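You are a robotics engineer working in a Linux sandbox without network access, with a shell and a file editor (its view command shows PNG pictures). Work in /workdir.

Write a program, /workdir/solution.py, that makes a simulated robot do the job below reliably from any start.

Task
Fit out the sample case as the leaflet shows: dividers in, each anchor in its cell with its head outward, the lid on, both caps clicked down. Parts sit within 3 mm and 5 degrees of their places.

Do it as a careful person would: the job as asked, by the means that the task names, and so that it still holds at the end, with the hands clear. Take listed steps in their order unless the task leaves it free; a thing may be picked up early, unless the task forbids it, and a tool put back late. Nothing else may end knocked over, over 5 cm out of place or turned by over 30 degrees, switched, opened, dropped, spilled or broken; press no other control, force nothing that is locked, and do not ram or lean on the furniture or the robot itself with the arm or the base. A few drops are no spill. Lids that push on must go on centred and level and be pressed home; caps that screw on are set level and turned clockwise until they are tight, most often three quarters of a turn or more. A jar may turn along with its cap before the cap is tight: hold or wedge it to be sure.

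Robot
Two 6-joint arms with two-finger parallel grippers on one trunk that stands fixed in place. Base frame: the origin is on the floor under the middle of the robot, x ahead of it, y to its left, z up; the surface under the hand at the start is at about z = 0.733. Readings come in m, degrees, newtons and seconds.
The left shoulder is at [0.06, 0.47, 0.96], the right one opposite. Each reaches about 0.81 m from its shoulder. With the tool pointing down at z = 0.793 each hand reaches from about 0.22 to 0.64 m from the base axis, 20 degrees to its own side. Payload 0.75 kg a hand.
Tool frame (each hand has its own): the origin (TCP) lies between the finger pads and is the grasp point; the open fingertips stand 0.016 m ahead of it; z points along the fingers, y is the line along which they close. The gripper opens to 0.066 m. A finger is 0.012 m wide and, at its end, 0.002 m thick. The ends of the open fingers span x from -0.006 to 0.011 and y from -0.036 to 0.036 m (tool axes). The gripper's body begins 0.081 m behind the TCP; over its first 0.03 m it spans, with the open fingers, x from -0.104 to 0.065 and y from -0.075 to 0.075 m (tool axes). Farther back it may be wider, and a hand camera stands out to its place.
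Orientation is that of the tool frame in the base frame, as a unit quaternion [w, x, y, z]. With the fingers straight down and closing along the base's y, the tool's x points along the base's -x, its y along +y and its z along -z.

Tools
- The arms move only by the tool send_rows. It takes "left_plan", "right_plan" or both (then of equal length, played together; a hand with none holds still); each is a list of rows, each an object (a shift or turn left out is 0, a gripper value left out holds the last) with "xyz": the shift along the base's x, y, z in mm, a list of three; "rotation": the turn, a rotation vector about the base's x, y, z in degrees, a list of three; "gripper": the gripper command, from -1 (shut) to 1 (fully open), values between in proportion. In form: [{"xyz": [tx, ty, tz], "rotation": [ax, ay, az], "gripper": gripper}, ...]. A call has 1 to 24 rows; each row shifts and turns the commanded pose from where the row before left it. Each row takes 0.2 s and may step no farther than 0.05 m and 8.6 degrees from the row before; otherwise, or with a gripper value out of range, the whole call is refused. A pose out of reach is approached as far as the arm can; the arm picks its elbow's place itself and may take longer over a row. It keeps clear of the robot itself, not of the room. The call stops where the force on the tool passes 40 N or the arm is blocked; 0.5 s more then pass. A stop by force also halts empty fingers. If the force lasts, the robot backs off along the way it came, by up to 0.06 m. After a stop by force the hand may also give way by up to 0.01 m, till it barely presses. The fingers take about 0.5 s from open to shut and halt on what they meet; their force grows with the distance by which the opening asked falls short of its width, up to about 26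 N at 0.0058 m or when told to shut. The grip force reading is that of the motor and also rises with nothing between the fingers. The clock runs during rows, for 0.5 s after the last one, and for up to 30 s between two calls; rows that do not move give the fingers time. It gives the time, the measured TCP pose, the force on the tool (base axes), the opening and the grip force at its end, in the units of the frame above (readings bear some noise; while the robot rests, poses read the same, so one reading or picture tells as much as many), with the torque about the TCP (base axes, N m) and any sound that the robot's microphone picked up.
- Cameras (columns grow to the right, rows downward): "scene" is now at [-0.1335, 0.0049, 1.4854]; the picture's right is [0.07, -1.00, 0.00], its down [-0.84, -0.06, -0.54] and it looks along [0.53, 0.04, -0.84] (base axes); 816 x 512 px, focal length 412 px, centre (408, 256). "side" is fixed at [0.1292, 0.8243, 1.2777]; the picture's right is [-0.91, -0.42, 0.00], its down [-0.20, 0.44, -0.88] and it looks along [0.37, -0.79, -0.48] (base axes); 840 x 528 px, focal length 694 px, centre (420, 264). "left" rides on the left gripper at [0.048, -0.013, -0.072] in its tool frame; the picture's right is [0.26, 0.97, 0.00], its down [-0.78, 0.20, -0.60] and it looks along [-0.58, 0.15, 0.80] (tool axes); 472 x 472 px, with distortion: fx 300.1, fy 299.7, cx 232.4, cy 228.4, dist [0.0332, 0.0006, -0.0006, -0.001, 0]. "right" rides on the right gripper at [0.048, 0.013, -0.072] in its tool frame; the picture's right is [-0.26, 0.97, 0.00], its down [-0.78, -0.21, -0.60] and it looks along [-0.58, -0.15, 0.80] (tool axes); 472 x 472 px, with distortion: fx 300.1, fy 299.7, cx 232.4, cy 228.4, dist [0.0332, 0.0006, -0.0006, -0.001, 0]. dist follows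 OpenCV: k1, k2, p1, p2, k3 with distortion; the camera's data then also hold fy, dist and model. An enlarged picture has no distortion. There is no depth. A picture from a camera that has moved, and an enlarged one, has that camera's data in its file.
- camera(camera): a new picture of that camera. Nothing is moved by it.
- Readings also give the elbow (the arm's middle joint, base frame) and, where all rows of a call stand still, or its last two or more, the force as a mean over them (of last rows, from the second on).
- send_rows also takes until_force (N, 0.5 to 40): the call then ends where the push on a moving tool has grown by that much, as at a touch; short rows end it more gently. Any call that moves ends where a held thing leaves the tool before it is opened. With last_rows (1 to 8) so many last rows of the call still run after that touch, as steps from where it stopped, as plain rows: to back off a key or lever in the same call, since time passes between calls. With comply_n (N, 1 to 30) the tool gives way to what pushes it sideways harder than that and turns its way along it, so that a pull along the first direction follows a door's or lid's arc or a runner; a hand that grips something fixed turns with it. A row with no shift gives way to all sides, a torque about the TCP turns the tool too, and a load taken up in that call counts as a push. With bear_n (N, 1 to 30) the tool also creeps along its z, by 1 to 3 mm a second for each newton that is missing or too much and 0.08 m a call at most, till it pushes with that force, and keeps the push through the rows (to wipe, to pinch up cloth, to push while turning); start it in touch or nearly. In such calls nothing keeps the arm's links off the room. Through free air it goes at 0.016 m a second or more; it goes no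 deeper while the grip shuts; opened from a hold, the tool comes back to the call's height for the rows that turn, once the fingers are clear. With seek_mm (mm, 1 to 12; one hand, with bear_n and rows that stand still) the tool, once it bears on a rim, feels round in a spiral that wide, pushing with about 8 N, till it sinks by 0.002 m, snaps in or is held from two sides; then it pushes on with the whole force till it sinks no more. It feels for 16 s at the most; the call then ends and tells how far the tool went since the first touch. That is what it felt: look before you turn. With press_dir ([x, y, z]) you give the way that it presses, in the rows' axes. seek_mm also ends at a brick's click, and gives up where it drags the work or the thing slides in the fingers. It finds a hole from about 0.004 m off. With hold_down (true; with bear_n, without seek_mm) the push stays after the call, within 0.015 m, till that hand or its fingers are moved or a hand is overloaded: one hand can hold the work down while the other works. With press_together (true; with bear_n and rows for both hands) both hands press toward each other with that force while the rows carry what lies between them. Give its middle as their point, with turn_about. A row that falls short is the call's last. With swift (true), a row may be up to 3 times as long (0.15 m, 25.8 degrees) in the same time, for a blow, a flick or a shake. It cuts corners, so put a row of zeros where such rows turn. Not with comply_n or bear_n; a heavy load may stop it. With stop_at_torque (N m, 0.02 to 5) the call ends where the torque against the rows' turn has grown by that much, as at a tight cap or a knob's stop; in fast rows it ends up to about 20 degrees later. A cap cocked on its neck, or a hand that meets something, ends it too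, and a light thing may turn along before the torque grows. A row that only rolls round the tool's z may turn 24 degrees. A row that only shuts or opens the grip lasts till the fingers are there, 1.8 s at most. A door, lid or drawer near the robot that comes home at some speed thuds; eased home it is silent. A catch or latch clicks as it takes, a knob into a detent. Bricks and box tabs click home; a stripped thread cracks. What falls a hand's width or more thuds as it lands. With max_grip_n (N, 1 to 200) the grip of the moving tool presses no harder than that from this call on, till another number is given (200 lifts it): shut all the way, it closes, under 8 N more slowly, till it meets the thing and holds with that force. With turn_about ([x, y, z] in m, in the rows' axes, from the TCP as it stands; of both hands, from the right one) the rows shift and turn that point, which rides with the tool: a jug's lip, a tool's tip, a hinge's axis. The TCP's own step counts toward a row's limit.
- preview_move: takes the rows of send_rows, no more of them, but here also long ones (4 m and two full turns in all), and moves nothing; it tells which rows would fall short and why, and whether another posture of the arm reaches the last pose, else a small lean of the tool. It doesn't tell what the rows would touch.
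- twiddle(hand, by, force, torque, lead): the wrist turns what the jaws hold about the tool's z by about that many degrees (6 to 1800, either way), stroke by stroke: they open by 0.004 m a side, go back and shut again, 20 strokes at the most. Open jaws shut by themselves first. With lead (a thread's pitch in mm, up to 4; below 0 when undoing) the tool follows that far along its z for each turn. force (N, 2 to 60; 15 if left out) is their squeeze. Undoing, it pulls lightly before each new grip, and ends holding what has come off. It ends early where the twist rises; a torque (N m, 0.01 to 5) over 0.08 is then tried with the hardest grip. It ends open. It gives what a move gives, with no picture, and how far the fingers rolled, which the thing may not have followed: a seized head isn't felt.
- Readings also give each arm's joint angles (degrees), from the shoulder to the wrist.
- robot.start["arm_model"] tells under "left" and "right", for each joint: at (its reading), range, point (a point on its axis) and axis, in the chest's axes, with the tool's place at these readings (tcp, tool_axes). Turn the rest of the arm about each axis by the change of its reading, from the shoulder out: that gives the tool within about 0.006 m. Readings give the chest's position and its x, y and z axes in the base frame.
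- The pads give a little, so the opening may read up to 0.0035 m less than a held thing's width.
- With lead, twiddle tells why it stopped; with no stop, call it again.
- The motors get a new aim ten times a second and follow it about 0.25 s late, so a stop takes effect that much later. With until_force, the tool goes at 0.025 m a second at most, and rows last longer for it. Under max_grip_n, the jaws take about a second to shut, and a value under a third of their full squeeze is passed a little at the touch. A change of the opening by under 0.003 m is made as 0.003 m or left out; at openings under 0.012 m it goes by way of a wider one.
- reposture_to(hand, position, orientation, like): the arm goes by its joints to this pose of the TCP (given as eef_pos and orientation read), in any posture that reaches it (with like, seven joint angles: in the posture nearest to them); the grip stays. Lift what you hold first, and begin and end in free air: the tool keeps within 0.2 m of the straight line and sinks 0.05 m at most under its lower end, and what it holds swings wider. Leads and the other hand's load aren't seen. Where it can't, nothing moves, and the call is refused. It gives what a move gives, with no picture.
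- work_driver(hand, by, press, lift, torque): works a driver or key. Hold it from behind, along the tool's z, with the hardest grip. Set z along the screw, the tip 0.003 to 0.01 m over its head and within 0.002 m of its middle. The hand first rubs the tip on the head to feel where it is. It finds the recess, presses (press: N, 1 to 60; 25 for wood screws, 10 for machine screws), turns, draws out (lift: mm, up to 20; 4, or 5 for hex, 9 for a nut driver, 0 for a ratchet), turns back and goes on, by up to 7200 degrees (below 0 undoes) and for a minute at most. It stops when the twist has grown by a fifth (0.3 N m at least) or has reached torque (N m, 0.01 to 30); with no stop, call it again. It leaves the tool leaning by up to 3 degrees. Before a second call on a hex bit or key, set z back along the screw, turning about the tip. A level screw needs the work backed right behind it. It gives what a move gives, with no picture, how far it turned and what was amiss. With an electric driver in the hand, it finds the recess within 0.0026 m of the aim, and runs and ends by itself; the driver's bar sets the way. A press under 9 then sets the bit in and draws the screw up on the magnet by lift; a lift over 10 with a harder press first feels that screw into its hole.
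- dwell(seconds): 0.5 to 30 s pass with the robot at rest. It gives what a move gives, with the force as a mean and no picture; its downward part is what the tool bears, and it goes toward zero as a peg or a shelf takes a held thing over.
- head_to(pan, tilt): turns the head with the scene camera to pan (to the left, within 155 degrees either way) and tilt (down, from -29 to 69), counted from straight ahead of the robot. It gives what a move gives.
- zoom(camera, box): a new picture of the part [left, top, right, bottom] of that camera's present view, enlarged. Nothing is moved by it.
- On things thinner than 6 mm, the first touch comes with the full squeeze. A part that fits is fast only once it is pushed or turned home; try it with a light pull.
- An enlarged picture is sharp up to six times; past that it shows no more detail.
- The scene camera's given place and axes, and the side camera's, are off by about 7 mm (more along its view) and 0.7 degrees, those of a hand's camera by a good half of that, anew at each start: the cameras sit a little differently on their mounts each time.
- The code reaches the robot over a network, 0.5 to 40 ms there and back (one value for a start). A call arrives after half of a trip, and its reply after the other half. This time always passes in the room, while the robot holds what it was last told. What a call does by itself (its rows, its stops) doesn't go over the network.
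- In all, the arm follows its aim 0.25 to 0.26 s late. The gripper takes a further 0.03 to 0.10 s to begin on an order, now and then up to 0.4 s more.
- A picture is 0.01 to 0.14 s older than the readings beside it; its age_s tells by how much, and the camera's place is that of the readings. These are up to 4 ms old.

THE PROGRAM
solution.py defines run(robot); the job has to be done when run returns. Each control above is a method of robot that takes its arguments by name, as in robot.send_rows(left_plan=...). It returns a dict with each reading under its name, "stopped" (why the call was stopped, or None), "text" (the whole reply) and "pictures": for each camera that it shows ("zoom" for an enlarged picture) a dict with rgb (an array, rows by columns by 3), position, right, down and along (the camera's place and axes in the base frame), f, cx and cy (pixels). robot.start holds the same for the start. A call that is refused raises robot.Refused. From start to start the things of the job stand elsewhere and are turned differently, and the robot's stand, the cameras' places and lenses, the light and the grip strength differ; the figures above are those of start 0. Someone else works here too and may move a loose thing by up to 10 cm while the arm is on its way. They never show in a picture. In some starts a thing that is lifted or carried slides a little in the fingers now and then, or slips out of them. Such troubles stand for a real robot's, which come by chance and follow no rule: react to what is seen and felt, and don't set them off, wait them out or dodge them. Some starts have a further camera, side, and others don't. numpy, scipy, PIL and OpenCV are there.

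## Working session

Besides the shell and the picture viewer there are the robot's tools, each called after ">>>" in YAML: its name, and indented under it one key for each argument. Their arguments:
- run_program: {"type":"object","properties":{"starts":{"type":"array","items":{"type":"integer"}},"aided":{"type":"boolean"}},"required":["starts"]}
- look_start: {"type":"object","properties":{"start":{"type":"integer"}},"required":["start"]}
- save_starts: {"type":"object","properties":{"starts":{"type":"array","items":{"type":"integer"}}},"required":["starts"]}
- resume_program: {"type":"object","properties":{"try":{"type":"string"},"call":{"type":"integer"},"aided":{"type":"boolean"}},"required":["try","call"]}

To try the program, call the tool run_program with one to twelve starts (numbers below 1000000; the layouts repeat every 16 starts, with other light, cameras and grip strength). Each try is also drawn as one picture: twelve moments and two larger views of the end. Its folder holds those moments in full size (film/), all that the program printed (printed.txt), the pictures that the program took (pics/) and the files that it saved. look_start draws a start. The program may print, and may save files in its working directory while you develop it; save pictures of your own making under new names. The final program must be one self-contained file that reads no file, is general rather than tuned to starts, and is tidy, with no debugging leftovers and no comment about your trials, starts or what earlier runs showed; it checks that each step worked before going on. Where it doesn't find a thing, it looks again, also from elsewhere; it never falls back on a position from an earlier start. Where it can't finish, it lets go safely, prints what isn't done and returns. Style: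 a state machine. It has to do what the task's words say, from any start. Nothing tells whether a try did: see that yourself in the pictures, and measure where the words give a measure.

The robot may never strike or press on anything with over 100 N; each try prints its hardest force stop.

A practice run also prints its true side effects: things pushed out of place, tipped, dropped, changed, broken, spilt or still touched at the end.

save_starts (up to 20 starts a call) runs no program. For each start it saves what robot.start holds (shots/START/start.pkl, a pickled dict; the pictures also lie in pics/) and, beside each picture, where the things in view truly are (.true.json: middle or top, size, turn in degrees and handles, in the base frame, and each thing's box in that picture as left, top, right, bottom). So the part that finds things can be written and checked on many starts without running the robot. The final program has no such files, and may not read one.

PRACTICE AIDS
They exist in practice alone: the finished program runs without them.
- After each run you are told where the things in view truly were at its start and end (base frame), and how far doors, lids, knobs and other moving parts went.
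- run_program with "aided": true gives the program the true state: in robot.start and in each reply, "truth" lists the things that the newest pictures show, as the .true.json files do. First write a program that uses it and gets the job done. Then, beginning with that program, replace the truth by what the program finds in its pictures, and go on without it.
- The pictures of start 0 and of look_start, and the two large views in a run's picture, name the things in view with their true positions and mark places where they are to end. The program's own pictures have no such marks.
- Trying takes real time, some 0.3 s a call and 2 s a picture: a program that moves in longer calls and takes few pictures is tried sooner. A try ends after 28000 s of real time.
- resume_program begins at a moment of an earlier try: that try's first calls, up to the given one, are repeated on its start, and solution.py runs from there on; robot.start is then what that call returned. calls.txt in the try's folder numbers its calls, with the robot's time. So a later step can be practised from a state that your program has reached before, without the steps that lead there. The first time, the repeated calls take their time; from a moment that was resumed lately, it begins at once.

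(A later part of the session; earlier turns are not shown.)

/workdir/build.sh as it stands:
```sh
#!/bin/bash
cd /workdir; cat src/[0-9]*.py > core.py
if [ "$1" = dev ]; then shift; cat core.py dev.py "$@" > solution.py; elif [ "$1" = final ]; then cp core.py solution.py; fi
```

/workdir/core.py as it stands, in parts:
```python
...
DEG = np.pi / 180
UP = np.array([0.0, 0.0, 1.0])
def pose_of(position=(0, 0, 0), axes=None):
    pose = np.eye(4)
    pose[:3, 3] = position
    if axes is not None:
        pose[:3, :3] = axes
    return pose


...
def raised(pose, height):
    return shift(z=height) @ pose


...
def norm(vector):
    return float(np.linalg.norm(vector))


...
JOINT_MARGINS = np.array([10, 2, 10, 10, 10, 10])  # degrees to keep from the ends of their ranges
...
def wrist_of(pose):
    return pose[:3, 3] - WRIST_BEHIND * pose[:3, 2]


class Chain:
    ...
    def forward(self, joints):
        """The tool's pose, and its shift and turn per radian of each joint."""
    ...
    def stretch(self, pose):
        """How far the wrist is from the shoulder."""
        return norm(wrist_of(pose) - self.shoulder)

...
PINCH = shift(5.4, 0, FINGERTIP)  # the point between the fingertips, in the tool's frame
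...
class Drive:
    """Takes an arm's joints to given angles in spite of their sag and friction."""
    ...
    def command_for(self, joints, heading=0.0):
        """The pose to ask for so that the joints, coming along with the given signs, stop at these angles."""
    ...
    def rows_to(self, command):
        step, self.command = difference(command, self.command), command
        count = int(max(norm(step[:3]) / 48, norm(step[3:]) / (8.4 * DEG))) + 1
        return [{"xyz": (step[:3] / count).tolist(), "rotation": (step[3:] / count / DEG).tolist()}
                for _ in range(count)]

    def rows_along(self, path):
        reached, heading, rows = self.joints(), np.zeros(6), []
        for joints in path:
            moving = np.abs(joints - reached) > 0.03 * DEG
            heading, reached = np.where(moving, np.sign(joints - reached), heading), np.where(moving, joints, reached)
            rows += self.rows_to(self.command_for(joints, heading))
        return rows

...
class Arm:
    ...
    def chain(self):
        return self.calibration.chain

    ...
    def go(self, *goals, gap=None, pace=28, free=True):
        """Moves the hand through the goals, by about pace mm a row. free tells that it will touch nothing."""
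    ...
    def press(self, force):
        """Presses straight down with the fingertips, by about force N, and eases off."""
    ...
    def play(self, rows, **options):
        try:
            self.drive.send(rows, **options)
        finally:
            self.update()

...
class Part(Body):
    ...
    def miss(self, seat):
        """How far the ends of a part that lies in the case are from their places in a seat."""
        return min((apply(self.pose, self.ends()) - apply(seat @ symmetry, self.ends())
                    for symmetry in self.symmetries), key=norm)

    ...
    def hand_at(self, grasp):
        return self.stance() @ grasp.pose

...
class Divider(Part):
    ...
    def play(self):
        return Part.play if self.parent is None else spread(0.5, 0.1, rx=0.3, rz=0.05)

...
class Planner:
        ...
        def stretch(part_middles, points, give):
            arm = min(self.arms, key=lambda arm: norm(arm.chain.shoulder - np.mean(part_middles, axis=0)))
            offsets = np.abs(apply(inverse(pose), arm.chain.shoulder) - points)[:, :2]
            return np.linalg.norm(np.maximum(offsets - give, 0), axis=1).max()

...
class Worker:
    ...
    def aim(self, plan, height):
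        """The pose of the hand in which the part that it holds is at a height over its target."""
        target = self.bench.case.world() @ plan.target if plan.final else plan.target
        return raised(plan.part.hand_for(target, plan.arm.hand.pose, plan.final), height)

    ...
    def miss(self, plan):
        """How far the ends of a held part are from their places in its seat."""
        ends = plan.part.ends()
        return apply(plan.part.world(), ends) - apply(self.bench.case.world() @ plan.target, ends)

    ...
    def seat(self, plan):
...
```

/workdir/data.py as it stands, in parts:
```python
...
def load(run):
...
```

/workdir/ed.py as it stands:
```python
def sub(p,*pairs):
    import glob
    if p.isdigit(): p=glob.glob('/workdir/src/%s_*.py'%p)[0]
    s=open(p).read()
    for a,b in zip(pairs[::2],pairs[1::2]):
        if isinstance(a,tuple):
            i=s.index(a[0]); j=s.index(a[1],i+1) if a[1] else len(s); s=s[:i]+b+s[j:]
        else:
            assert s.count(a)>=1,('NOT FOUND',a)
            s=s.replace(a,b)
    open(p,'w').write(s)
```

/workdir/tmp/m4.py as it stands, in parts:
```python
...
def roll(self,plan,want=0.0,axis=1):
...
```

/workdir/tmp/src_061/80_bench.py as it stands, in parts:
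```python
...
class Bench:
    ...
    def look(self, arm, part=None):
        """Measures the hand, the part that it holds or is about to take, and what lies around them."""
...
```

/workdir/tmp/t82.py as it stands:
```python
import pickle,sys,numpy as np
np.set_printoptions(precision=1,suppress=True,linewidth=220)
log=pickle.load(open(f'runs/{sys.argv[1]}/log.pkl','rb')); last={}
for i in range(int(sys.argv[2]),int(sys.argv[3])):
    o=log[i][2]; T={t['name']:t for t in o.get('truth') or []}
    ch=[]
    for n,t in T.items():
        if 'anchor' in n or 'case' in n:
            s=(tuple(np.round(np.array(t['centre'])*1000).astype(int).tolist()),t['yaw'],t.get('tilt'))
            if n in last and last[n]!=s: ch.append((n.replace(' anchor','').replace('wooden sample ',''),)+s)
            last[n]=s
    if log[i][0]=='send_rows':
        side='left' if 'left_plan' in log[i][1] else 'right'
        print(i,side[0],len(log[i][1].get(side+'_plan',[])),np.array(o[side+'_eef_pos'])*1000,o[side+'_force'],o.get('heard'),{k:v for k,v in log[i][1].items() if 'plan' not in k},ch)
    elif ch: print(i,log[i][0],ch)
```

```bash
cd /workdir && cat > tmp/t92.py <<'EOF'
import pickle,sys,glob,re,numpy as np
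from core import *
np.set_printoptions(precision=1,suppress=True,linewidth=220)
for d in sorted(glob.glob('runs/0[56][0-9]_start*')):
    try: log=pickle.load(open(d+'/log.pkl','rb'))
    except Exception as e: continue
    ev=[]
    for i,(name,a,o) in enumerate(l[:3] for l in log):
        if name!='send_rows': continue
        side='left' if 'left_plan' in a else 'right'
        q=np.array(o[side+'_joint angles']); 
        if q[3]<32 or o.get('stopped'):
            P=pose_of(np.array(o[side+'_eef_pos'])*1000,Rotation.from_quat(np.roll(o[side+'_orientation'],-1)).as_matrix())
            st=norm(wrist_of(P)-np.array([60,470*(1 if side=='left' else -1),960]))
            ev.append((i,side[0],q[3],round(st),round(norm(o[side+'_force'])),bool(o.get('stopped'))))
    if ev:
        print(d[5:],len(ev),'min',min(ev,key=lambda e:e[2]),'maxF',max(ev,key=lambda e:e[4]),'stops',[e for e in ev if e[5]])
EOF
./build.sh; PYTHONPATH=. ./py tmp/t92.py 2>&1 | sed 's/np.float64//g' | cut -c1-260
```

```text
Traceback (most recent call last):
  File "/workdir/tmp/t92.py", line 2, in <module>
    from core import *
  File "/workdir/core.py", line 12, in <module>
    import cv2
ModuleNotFoundError: No module named 'cv2'
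```

```bash
cd /workdir && cat py; cat build.sh; sed -i '1i import sys; sys.path.insert(0,".")' tmp/t92.py; ./py tmp/t92.py 2>&1 | sed 's/np.float64//g' | cut -c1-260
```

```text
#!/bin/bash
export OMP_NUM_THREADS=1 PYTHONPATH=$PYTHONPATH:/workdir; exec python3 "$@"
#!/bin/bash
cd /workdir; cat src/[0-9]*.py > core.py
if [ "$1" = dev ]; then shift; cat core.py dev.py "$@" > solution.py; elif [ "$1" = final ]; then cp core.py solution.py; fi
053_start148 14 min (598, 'l', (27.3), 600, 12, False) maxF (594, 'l', (29.1), 599, 26, False) stops []
053_start163 1 min (985, 'r', (29.4), 598, 25, False) maxF (985, 'r', (29.4), 598, 25, False) stops []
053_start164 9 min (650, 'l', (29.2), 599, 9, False) maxF (633, 'l', (31.5), 597, 24, False) stops []
053_start170 2 min (509, 'l', (31.6), 596, 21, False) maxF (510, 'l', (31.8), 596, 22, False) stops []
057_start175 2 min (1133, 'r', (28.5), 599, 24, False) maxF (1133, 'r', (28.5), 599, 24, False) stops []
057_start177 1 min (636, 'l', (84.0), 488, 4, True) maxF (636, 'l', (84.0), 488, 4, True) stops [(636, 'l', (84.0), 488, 4, True)]
057_start179 1 min (1241, 'r', (29.2), 599, 21, False) maxF (1241, 'r', (29.2), 599, 21, False) stops []
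058_start185 1 min (976, 'r', (29.5), 598, 24, False) maxF (976, 'r', (29.5), 598, 24, False) stops []
059_start194 1 min (717, 'l', (30.5), 598, 22, False) maxF (717, 'l', (30.5), 598, 22, False) stops []
059_start201 1 min (982, 'r', (31.6), 597, 24, False) maxF (982, 'r', (31.6), 597, 24, False) stops []
059_start207 2 min (980, 'r', (30.3), 598, 19, False) maxF (900, 'l', (31.8), 596, 23, False) stops []
065_start212 1 min (262, 'r', (52.5), 567, 2, True) maxF (262, 'r', (52.5), 567, 2, True) stops [(262, 'r', (52.5), 567, 2, True)]
065_start217 1 min (968, 'r', (31.2), 597, 24, False) maxF (968, 'r', (31.2), 597, 24, False) stops []
065_start224 2 min (648, 'r', (28.4), 599, 5, False) maxF (645, 'r', (30.3), 597, 23, False) stops []
065_start5171 11 min (514, 'l', (27.4), 600, 4, True) maxF (509, 'l', (28.4), 599, 33, False) stops [(514, 'l', (27.4), 600, 4, True), (534, 'l', (30.2), 597, 21, True), (786, 'l', (70.0), 528, 0, True)]
```

```bash
cd /workdir && grep -h ROLLED runs/05[3-9]_start*/printed.txt runs/06*_start*/printed.txt | grep -E "(left|right) 8 " | cut -c17-140; echo; grep -h ROLLED runs/05[3-9]_start*/printed.txt runs/06*_start*/printed.txt | grep -E "(left|right) 3.5 " | cut -c17-140 | sed 's/\[[^]]*\] ->/->/; s/\[[^]]*\]$//; s/ anchor//' | column -c 200
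```

```text
 gold stud anchor right 8 [-1.9  1.6] [ 2.5  2.  -0.1] -> [-0.8  0.3] [ 0.5  1.  -0.1]
 gold stud anchor right 8 [-2.3 -1.9] [ 1.8 -0.9 -0.1] -> [ 0.3 -0.3] [-0.3  0.  -0.1]
 gold stud anchor left 8 [-1.9  1.2] [ 2.1  1.1 -0.1] -> [-0.6  0.2] [ 0.1  0.  -0.1]
 gold dome anchor left 8 [-2.   1.5] [1.5 0.8 0.8] -> [-0.5  1.1] [0.5 0.9 0.8]
 silver countersunk anchor left 8 [-2.4  0.1] [2.5 0.7 0.4] -> [-8.9  0.6] [2.5 0.7 0.4]
 gold eye anchor left 8 [-4.5 -0.1] [ 3.3 -0.1 -0.1] -> [ 0.2 -2.2] [-0.7 -2.  -0.1]
 gold dome anchor left 8 [-2.3  0.7] [ 2.5  0.9 -0.2] -> [-0.1  0.7] [ 0.5  1.  -0.2]
 gold countersunk anchor left 8 [-2.4  1.2] [2.3 0.9 0.4] -> [0.2 0.8] [-0.7  1.  -0.6]
 gold dome anchor left 8 [-2.1 -1.7] [ 2.3 -1.9  0.8] -> [-1.6 -2.5] [ 1.9 -2.8 -0.2]
 gold dome anchor left 8 [-1.8 -1.1] [ 2.5 -0.9  0.8] -> [-0.9 -2.2] [ 1.6 -2.9  0.8]
 gold hook anchor left 8 [-1.8  1.4] [2.  1.  0.7] -> [-1.9  1.6] [2.  1.  0.7]
 gold dome anchor left 8 [-2.4 -0.5] [2.5 0.  0.8] -> [-1.8  1.1] [ 2.5  0.  -0.2]
 gold hook anchor left 8 [-2.2  1.7] [2.  0.  0.7] -> [-0.2  1.1] [0.  0.  0.7]
 gold dome anchor left 8 [-2.9  0.5] [3.5 0.2 0.8] -> [ 1.  -0.6] [-0.5 -1.  -0.2]
 gold stud anchor right 8 [-1.8 -1.3] [ 2.5 -1.  -0.1] -> [-0.1 -0.8] [ 0.5 -1.  -0.1]
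 silver stud anchor left 8 [-1.6  1.5] [-2.5  1.  -0.1] -> [2.9 4.1] [ 2.5  4.  -0.1]
 gold stud anchor left 8 [-1.8 -1.2] [ 2.5 -1.3 -0.1] -> [0.1 1.2] [-0.4  0.9 -0.1]
bash: column: command not found
```

```bash
cd /workdir && grep -h ROLLED runs/05[3-9]_start*/printed.txt runs/06*_start*/printed.txt | grep -E "(left|right) 3.5 " | cut -c17-140 | sed 's/\[[^]]*\] ->/->/; s/\[[^]]*\]$//; s/ anchor//; s/ 3.5//' | paste - - - | cut -c1-200; grep -l "\[-8.9  0.6\]" runs/*/printed.txt; awk '$1>=997 && $1<=1033' runs/065_start212/printed.txt | cut -c1-150 | grep -v "^ *$" | tail -22;  ./py tmp/t82.py 065_start212 1008 1033 | cut -c1-200
```

```text
 gold eye left [0.7 2.4] -> [0.6 0. ] 	 silver hook left [0.5 3.9] -> [ 0.7 -0.7] 	 silver countersunk left [ 0.7 -3.1] -> [ 0.6 -0.1] 
 gold eye left [-0.   3.3] -> [ 0.3 -0.8] 	 gold stud right [-0.7 -3.6] -> [-0.6  1.5] 	 gold stud left [-0.4 -2.5] -> [-0.7  0.6] 
 silver stud right [-0.1  3.1] -> [-0.1  0.2] 	 gold hook left [-0.1  2. ] -> [0.3 3.2] 	 gold dome left [0.8 1.8] -> [ 0.4 -0.4] 
 gold countersunk left [0.6 2.9] -> [0.7 0.5] 	 silver eye left [1.1 2.3] -> [ 1.1 -0.2] 	 silver hook left [-0.1  3.8] -> [ 0.1 -0.4] 
 gold dome left [-1.9 -2.9] -> [-2.1  1.4] 	 gold eye left [0.2 4.1] -> [ 1.3 -1.7] 	 silver hook left [-0.8  4.4] -> [-0.6  0.1] 
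 silver dome left [-0.6 -3.8] -> [-0.6  1. ] 	 gold dome left [-1.3  3.7] -> [-1.4 -0.8] 	 gold stud left [-0.2 -2.7] -> [-0. -0.] 
 silver eye right [0.5 3.7] -> [ 0.3 -0.6] 	 silver eye left [0.5 2.3] -> [0.3 0.7] 	 gold dome left [-0.7  2.8] -> [-0.5  0.2] 
 gold stud left [ 0.5 -2.6] -> [ 0.4 -0.2] 	 gold dome left [0.1 2.1] -> [0.3 0.3] 	 gold eye left [-4.2 -5. ] -> [-4.4 -0.2] 
 gold hook left [-1.1  3.3] -> [-1.  -0.7] 	 gold dome left [-2.  -4.7] -> [-2.2  0.6] 	 gold stud left [-1.3  4.9] -> [-1.4  0.8] 
 gold countersunk left [-2.3 -2.6] -> [-2.4  1. ] 	 silver eye right [ 3.  -3.5] -> [ 2.9 -3.9] 	 silver hook left [1.6 2.5] -> [ 2.3 -3.4] 
 silver stud right [-2.2 -4.2] -> [ 4.  -3.3] 	 silver countersunk right [ 3.9 -3.5] -> [ 2.9 -1.3] 	 silver hook left [1.7 2.6] -> [ 2.2 -3.3] 
 silver stud right [ 4.1 -3.2] -> [3.3 0. ] 	 silver hook right [ 2.4 -3.4] -> [1.4 2.4] 	 silver countersunk right [ 3.6 -3.7] -> [ 3.1 -0.5] 
 silver hook left [1.7 2.5] -> [1.3 2.3] 	 gold stud left [-1.2  2.9] -> [-1.2  1.1] 	 gold eye left [ 0. -4.] -> [ 0.2 -0.7] 
 gold dome left [-2.4 -3.1] -> [-2.3  3.9] 	 gold stud right [-0.3 -2.3] -> [-0.1 -0.2] 	 silver stud left [-0.3 -4.2] -> [-0.6  0.9] 
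 gold dome left [-2.2  4. ] -> [-1.9 -1.6] 	 gold dome left [-1.5 -2.4] -> [-1.7  3.1] 	 gold dome left [-1.6  3.2] -> [-1.6 -2.2] 
 silver dome left [-1.1  2.1] -> [-0.7 -0.2] 	 silver stud left [1.1 3.8] -> [1.  0.7] 	 gold dome left [-1.2 -2.2] -> [-1.2 -2. ] 
 gold countersunk left [-0.5 -3.1] -> [-0.4  0.5] 	 silver stud right [-0.  -2.5] -> [ 0.1 -0.2] 	 gold dome right [-1.1  2.7] -> [-1.3  0.9] 
 gold stud right [-0.  -4.2] -> [0.1 1. ] 	 silver dome left [ 0.5 -3.2] -> [0.2 2.4] 	 silver dome left [0.2 2.4] -> [ 0.  -3.3] 
 silver dome left [-0.1 -3.3] -> [-0.1  2.2] 	 silver eye left [0.5 4.3] -> [ 0.3 -1.6] 	 silver hook left [-0.1  4.7] -> [-0.1 -0.8] 
 silver hook left [0.1 4. ] -> [ 0.3 -0.3] 	 gold eye left [ 0.1 -2.2] -> [-0.3  3.7] 	 gold countersunk left [0.2 3. ] -> [0.3 0.6] 
 gold eye left [-0.3  4.1] -> [-0.6 -0.8] 	 gold dome right [-0.6  2.2] -> [-0.8 -2.9] 	 gold countersunk right [0.1 3.1] -> [-0.   0.6] 
 gold dome right [-0.8 -3. ] -> [-0.7  2.7] 	 gold dome right [-0.8  2.6] -> [-1.1  0.5] 	 silver hook right [0.7 2.1] -> [0.6 0.4] 
 silver stud right [-0.3 -2. ] -> [-0.3 -0.1] 	 silver dome right [-0.4  4.1] -> [-0.   0.1] 	 silver countersunk right [0.1 2. ] -> [-0.1  0.5] 
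 gold dome left [-1.5  4.9] -> [-1.6 -0.6] 	 silver hook right [-0.5 -1.7] -> [-0.5 -0.4] 	 gold dome left [-1.6 -2.1] -> [-1.3  0.6] 
 silver eye right [0.  3.8] -> [ 0.  -0.1] 	 gold dome left [-1.   2.2] -> [-0.7  2.5] 	 silver hook right [0.8 1.6] -> [ 0.5 -0.3] 
 gold dome left [-0.7  2.6] -> [-0.6 -2.8] 	 gold dome left [-0.6 -2.8] -> [-1.   2.7] 	 gold dome left [-1.   2.8] -> [-0.9 -2.9] 
 gold dome left [-0.9 -2.9] -> [-1.4  2.5] 	 gold dome left [-1.1  1.7] -> [-1.3  0.3] 	 silver hook left [0.4 3.7] -> [ 0.6 -0. ] 
 gold countersunk right [ 0.1 -2.8] -> [-0.6  0.5] 	 silver hook left [-0.8  3.6] -> [-0.5 -0.4] 	 gold stud left [-0.4 -2.3] -> [-0.5  0.4] 
 silver dome right [0. 2.] -> [0.1 0.7] 	 gold stud left [-0.1  3.5] -> [ 0.2 -1.7] 	 silver eye right [-0.   4.2] -> [-0.2 -0.4] 
 silver hook right [-0.4  1.7] -> [-0.4 -1.9] 	 silver dome left [-0.7 -4.1] -> [-0.3  1.3] 	 gold eye left [-0.2  2.5] -> [-0.4  0. ] 
 gold stud left [ 0.  -2.1] -> [-0.2 -0.5] 	 gold stud right [-1.2 -1.7] -> [-1.   1.6] 	 silver countersunk left [ 0.5 -3.1] -> [0.9 0.3] 
 gold eye left [-0.2  3.5] -> [ 0.3 -0.6] 	 gold hook left [0.2 1.8] -> [0.6 0.7] 	 silver hook left [0.1 4.5] -> [ 0.1 -0.5] 
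 gold eye left [ 0.4 -2.8] -> [0.7 2.1] 	 gold stud left [ 0.  -3.5] -> [-0.1 -0.1] 	 gold eye left [0.6 2.3] -> [ 0.5 -3.7] 
 gold eye left [ 0.4 -3.8] -> [0.5 2. ] 	 gold dome left [-0.4 -3.4] -> [-0.4  1.7] 	 silver hook left [0.2 4.3] -> [ 0.4 -0.1] 
 gold stud right [-1.5 -3.7] -> [-1.8 -1.4] 	 silver stud left [2.9 4. ] -> [ 2.7 -1.3] 	 gold dome left [-0.5 -2. ] -> [-1.  -0.4] 
 silver hook right [0.1 3.7] -> [0.2 0.2] 	 gold dome left [0.2 2.5] -> [0.5 1. ] 	 gold stud left [-1.5  4.7] -> [-1.7 -0.7] 
 silver eye right [-0.2  4.2] -> [-0.4 -0.6] 	 gold eye left [-0.7  1.9] -> [-0.9 -0.8] 	 silver dome right [-0.9 -2.4] -> [-0.9 -0.8] 
 silver stud right [-1. -3.] -> [-0.8  0.1] 	 gold eye left [-0.6  3.4] -> [-0.3  0. ] 	
runs/057_start167/printed.txt
 997 1456 INSPECT x [ 0.2  0.1 -1.4 -1.3 -0.   0.5  0.3 -0.1 -1.6 -0.1] y [-0.8  0.  -1.1  0.8 -0.  -0.3 -0.6 -0.1  1.5 -0.1] not seated ['lid', 'firs
 997 1456    TRUE x [-1.  -1.   1.5  0.5 -0.5  1.   0.  -0.5 -2.5 -0.5] y [-1.  0. -1.  1.  0.  0. -1.  0.  1. -1.]
 998 1466   go [373. 153. 292.] miss [ 0.8 -0.5  3.   0.3 -0.  -0.3]
1000 1475   go [408. 125.  72.] miss [ 0.2 -1.2  1.4 -0.2 -0.2  0.2]
1003 1475 look l silver stud anchor 0.96 0.90 0.89 0.97 1.00 0.89 dh [ 0.2  0.1  0.3 -0.1 -0.1  0.1]
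1006 1475 look l silver stud anchor 0.96 0.90 0.89 0.97 1.00 0.93 dh [-0.   0.1 -0.  -0.1 -0.  -0. ]
1007 1483   go [409. 119.  46.] miss [0.8 0.2 0.7 0.1 0.  0.3]
1010 1483 look l silver stud anchor 0.95 0.90 0.90 1.00 1.00 0.89 dh [-0.3 -0.1  0.2 -0.  -0.1  0. ]
1014 1489 look l silver stud anchor 0.93 0.90 0.90 0.98 1.00 1.00 dh [-0.1  0.1 -0.1 -0.   0.1  0.1]
1018 1494 look l silver stud anchor 0.94 0.90 0.90 0.98 1.00 0.93 dh [ 0.4  0.1 -0.2  0.  -0.1 -0.1]
1022 1500 look l silver stud anchor 0.94 0.90 0.89 0.98 0.97 0.93 dh [-0.2  0.1  0.2 -0.  -0.  -0. ]
1026 1506 look l silver stud anchor 0.93 0.89 0.89 0.99 0.84 0.88 dh [-0.3 -0.   0.2  0.1  0.1  0. ]
1029 1519   go [407. 123.  66.] miss [ 0.   0.6  0.2  0.1 -0.2 -0.3]
1032 1519 look l silver stud anchor 0.95 0.90 0.90 0.96 0.93 0.97 dh [ 0.3 -0.3 -0.3 -0.1  0.1  0.1]
1032 1519 ROLLED silver stud anchor left 8 [-1.6  1.5] [-2.5  1.  -0.1] -> [2.9 4.1] [ 2.5  4.  -0.1]
1033 1523   go [408. 124.  82.] miss [-0.6  0.8 -0.6  0.1  0.1 -0.2]
1011 l 12 [404.4 108.9 767. ] [-6.8, 6.9, 4.4] None {} [('silver stud', (403, 84, 744), 172.0, 86)]
1015 l 12 [404.1 109.7 767.8] [-2.5, 4.1, 1.9] None {} [('silver stud', (402, 85, 744), 171.0, 86)]
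1018 zoom [('silver dome', (369, 86, 745), 63.0, 86)]
1019 l 12 [404.4 110.3 768. ] [1.2, -2.7, 1.7] None {} [('silver stud', (402, 86, 744), 171.0, 86)]
1023 l 12 [403.3 112.8 767.5] [-6.9, 7.4, 3.2] None {} [('silver stud', (401, 88, 744), 172.0, 86)]
1027 l 12 [402.8 110.2 767.1] [-5.5, 5.7, 4.9] None {} [('silver stud', (401, 89, 744), 172.0, 86)]
1028 l 20 [404.9 108.3 773.4] [4.0, -3.4, -5.3] None {} [('silver dome', (369, 86, 745), 62.0, 86)]
1029 l 6 [405.  109.  793.7] [1.3, -1.3, -6.0] None {} []
```

```bash
cd /workdir && grep -c "pressed 29" runs/05[3-9]_start*/printed.txt runs/06*_start*/printed.txt | grep -v ":0"; grep -h "pressed 22" runs/05[3-9]_start*/printed.txt runs/06*_start*/printed.txt | wc -l; grep -h -B3 "pressed 22" runs/05[89]_start*/printed.txt runs/06*_start*/printed.txt | grep " go " | sed 's/.*miss \[//' | awk '{print $3}' | sort -n | tr '\n' ' '; echo; grep -h "pressed 22" runs/05[89]_start*/printed.txt runs/06*_start*/printed.txt | awk '{print $NF}' | tr -d ']' | sort -n | tr '\n' ' '; sed -n 1,200p src/80_bench.py | sed -n '/def look/,/^    def inspect/p' | head -90
```

```text
110
1.3 2.6 2.6 2.8 2.8 2.9 2.9 2.9 3. 3.1 3.1 3.1 3.1 3.1 3.1 3.1 3.1 3.2 3.2 3.2 3.2 3.2 3.2 3.2 3.2 3.2 3.3 3.3 3.3 3.4 3.4 3.4 3.4 3.4 3.4 3.5 3.5 3.5 3.5 3.5 3.5 3.5 3.6 3.6 3.6 3.6 3.7 3.7 3.7 3.7 3.7 3.7 3.7 3.8 3.9 3.9 3.9 3.9 4. 4. 4.1 4.1 4.2 4.2 4.2 4.3 4.5 4.5 
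19.5 20.1 20.2 20.3 20.4 20.5 20.6 20.7 20.7 20.8 21.0 21.0 21.5 21.6 21.7 21.9 21.9 22.0 22.1 22.2 22.2 22.4 22.4 22.6 22.6 22.6 22.7 22.7 22.7 22.8 22.9 22.9 23.0 23.0 23.1 23.1 23.2 23.2 23.3 23.3 23.4 23.4 23.5 23.5 23.6 23.6 23.6 23.6 23.7 23.7 23.7 23.9 23.9 24.0 24.1 24.4 24.4 24.5 24.7 24.8 25.0 25.1 25.1 25.4 25.4 25.5 25.6 26.2 
```

```bash
cd /workdir && cat > tmp/e1.py <<'EOF'
from ed import sub
sub('60', '''    def press(self, force):
        """Presses straight down with the fingertips, by about force N, and eases off."""
        joints = self.drive.joints()
        pose, rates = self.drive.chain.forward(joints)
        give = rates.T @ np.r_[-UP, np.cross(pose[:3, :3] @ PINCH[:3, 3], -UP)] / Drive.STIFFNESS
        forces = np.linspace(0, force, int(force / 2.5) + 2)
        for stroke, heading in ((forces, np.sign(give)), (forces[::-2], 0.0), ([0], 0.0)):
            self.play([row for step in stroke
                       for row in self.drive.rows_to(self.drive.command_for(joints + give * step, heading))] + [{}])
''', '''    def press(self, force, touch):
        """Goes down to a pose in which the hand just touches, presses briefly by about force N, and comes back."""
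        start, path = self.drive.joints(), self.path([touch], 2.5)
        pose, rates = self.drive.chain.forward(path[-1])
        give = force * rates.T @ np.r_[-UP, np.cross(pose[:3, :3] @ PINCH[:3, 3], -UP)] / Drive.STIFFNESS
        rows = self.drive.rows_along(path)
        for share, heading in [(0.25, 1), (0.5, 1), (0.75, 1), (1, 1), (1, 1), (1, 1), (0.5, 0), (0, 0)]:
            rows += self.drive.rows_to(self.drive.command_for(path[-1] + give * share, heading * np.sign(give)))
        self.play(rows + self.drive.rows_to(self.drive.command_for(start)))
''')
sub('88', '''        """Lowers the held part gently, and looks how far its higher end is then over its seat."""
        plan.arm.go(*[self.aim(plan, height) for height in heights], pace=2.5, free=False)
        self.bench.look(plan.arm, plan.part)
        return self.miss(plan)[:, 2].max()
''', '''        """Lowers the held part gently, and tells how far its higher end is then over its seat.

        A lid or cap that catches holds the hand back. A divider may swing in the fingers instead, which takes a look.
        """
        plan.arm.go(*[self.aim(plan, height) for height in heights], pace=2.5, free=False)
        if isinstance(plan.part, Divider) or self.miss(plan)[:, 2].mean() > heights[-1] + 1.2:
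            self.bench.look(plan.arm, plan.part)
        return self.miss(plan)[:, 2].max()
''', 'arm.press(5)', 'arm.press(5, arm.hand.pose)',
'''        arm.go(raised(cap.hand_at(plan.grasp), -2), pace=2.5, free=False)
        for force in (22, 29):
            arm.press(force)
''', '''        for force in (22, 29):
            arm.press(force, raised(cap.hand_at(plan.grasp), 1.3))
''')
sub('50', '''        return max(0.0, (self.stretch(pose) - 520) / 70, 1 + (JOINT_MARGINS - room).max() / 12,
                   (abs(joints[3]) / DEG - 65) / 20, (28 - joints[4] / DEG) / 14)''',
'''        return max(0.0, (self.stretch(pose) - 520) / 70, 1 + (JOINT_MARGINS - room).max() / 12,
                   (74 - joints[2] / DEG) / 40, (abs(joints[3]) / DEG - 65) / 20, (28 - joints[4] / DEG) / 14)''')
sub('85', '''        return strain ** 2 + max(0, 1 - room / 8) ** 2 * 3 if room > 0 else np.inf''',
'''        return strain ** 2 + 12 * max(0, strain - 1.04) + 3 * max(0, 1 - room / 8) ** 2 if room > 0 else np.inf''')
EOF
./py tmp/e1.py; sed -i 's/after=lambda s,r,g:say(.  pressed.,g,r,s.hand.pose\[:3,3\].*$/after=lambda s,r,g,t:say("  pressed",g,t[:3,3],s.hand.pose[:3,3]))/' tmp/common.py; grep -n pressed tmp/common.py; sed -n '/def look/,/def follow/p' src/80_bench.py | head -80
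```

```text
7:if "QUIET" not in globals(): hook(Arm,"press",after=lambda s,r,g,t:say("  pressed",g,t[:3,3],s.hand.pose[:3,3]))
    def look(self, arm, part=None):
        """Measures the hand, the part that it holds or is about to take, and what lies around them."""
        around = arm.hand.pose[:3, 3] if part is None else part.middle()
        at_case = part is not None and norm(around - self.case.middle()) < 170
        views = [arm.view()] + (self.case_views([other for other in self.arms if other is not arm]) if at_case else
                                [self.close_up(apply(shift(*around[:2], 30), patch(130, 200)))])
        free = {other: other.play for other in self.scenery()}
        free.update({view.camera.parent: HAND_PLAY for view in views if view.camera is not self.camera})
        if not self.locate_hand(arm, views[0]) and part is None:
            raise Setback(f"the {arm.side} camera does not see what it should")
        if part is not None:
            if part is arm.held:
                fit = self.refit_in_hand(arm, views)
                free[arm.grip], free[part] = spread(1, 0.3, 1, 0.5, 1, 0.3), part.twist
            elif part.parent is self.case:
                fit = self.refit_in_case(part, views)
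            else:
                fit = self.refit(part, part, views, part.play * 6, part.strays)
            if fit.share() < 0.4:
                part.found = part.parent is not self.case
                raise Setback(f"the {part.name} is not where it was")
        fit = Fit(views, self.found(), self.bodies(), free, 3)
        for each in self.arms:
            if each.hand in free:
                each.seen_at(fit.covariance(each.hand) if fit.share(camera=each.camera) > 0.4 else None)
        return fit

    def search(self, arm):
        """Looks for missing things with the camera of a hand."""
        view = arm.view()
        self.locate_hand(arm, view)
        overview = Overview([view])
        self.table = overview.table = overview.table | self.table
        self.find_missing(overview)
```

```bash
cd /workdir && ./build.sh dev tmp/common.py && ./py -c "import solution" && awk 'length>120' src/*.py; rm -rf tmp/src_066; cp -r src tmp/src_066; ps aux | grep -c load
```

```text
1
```

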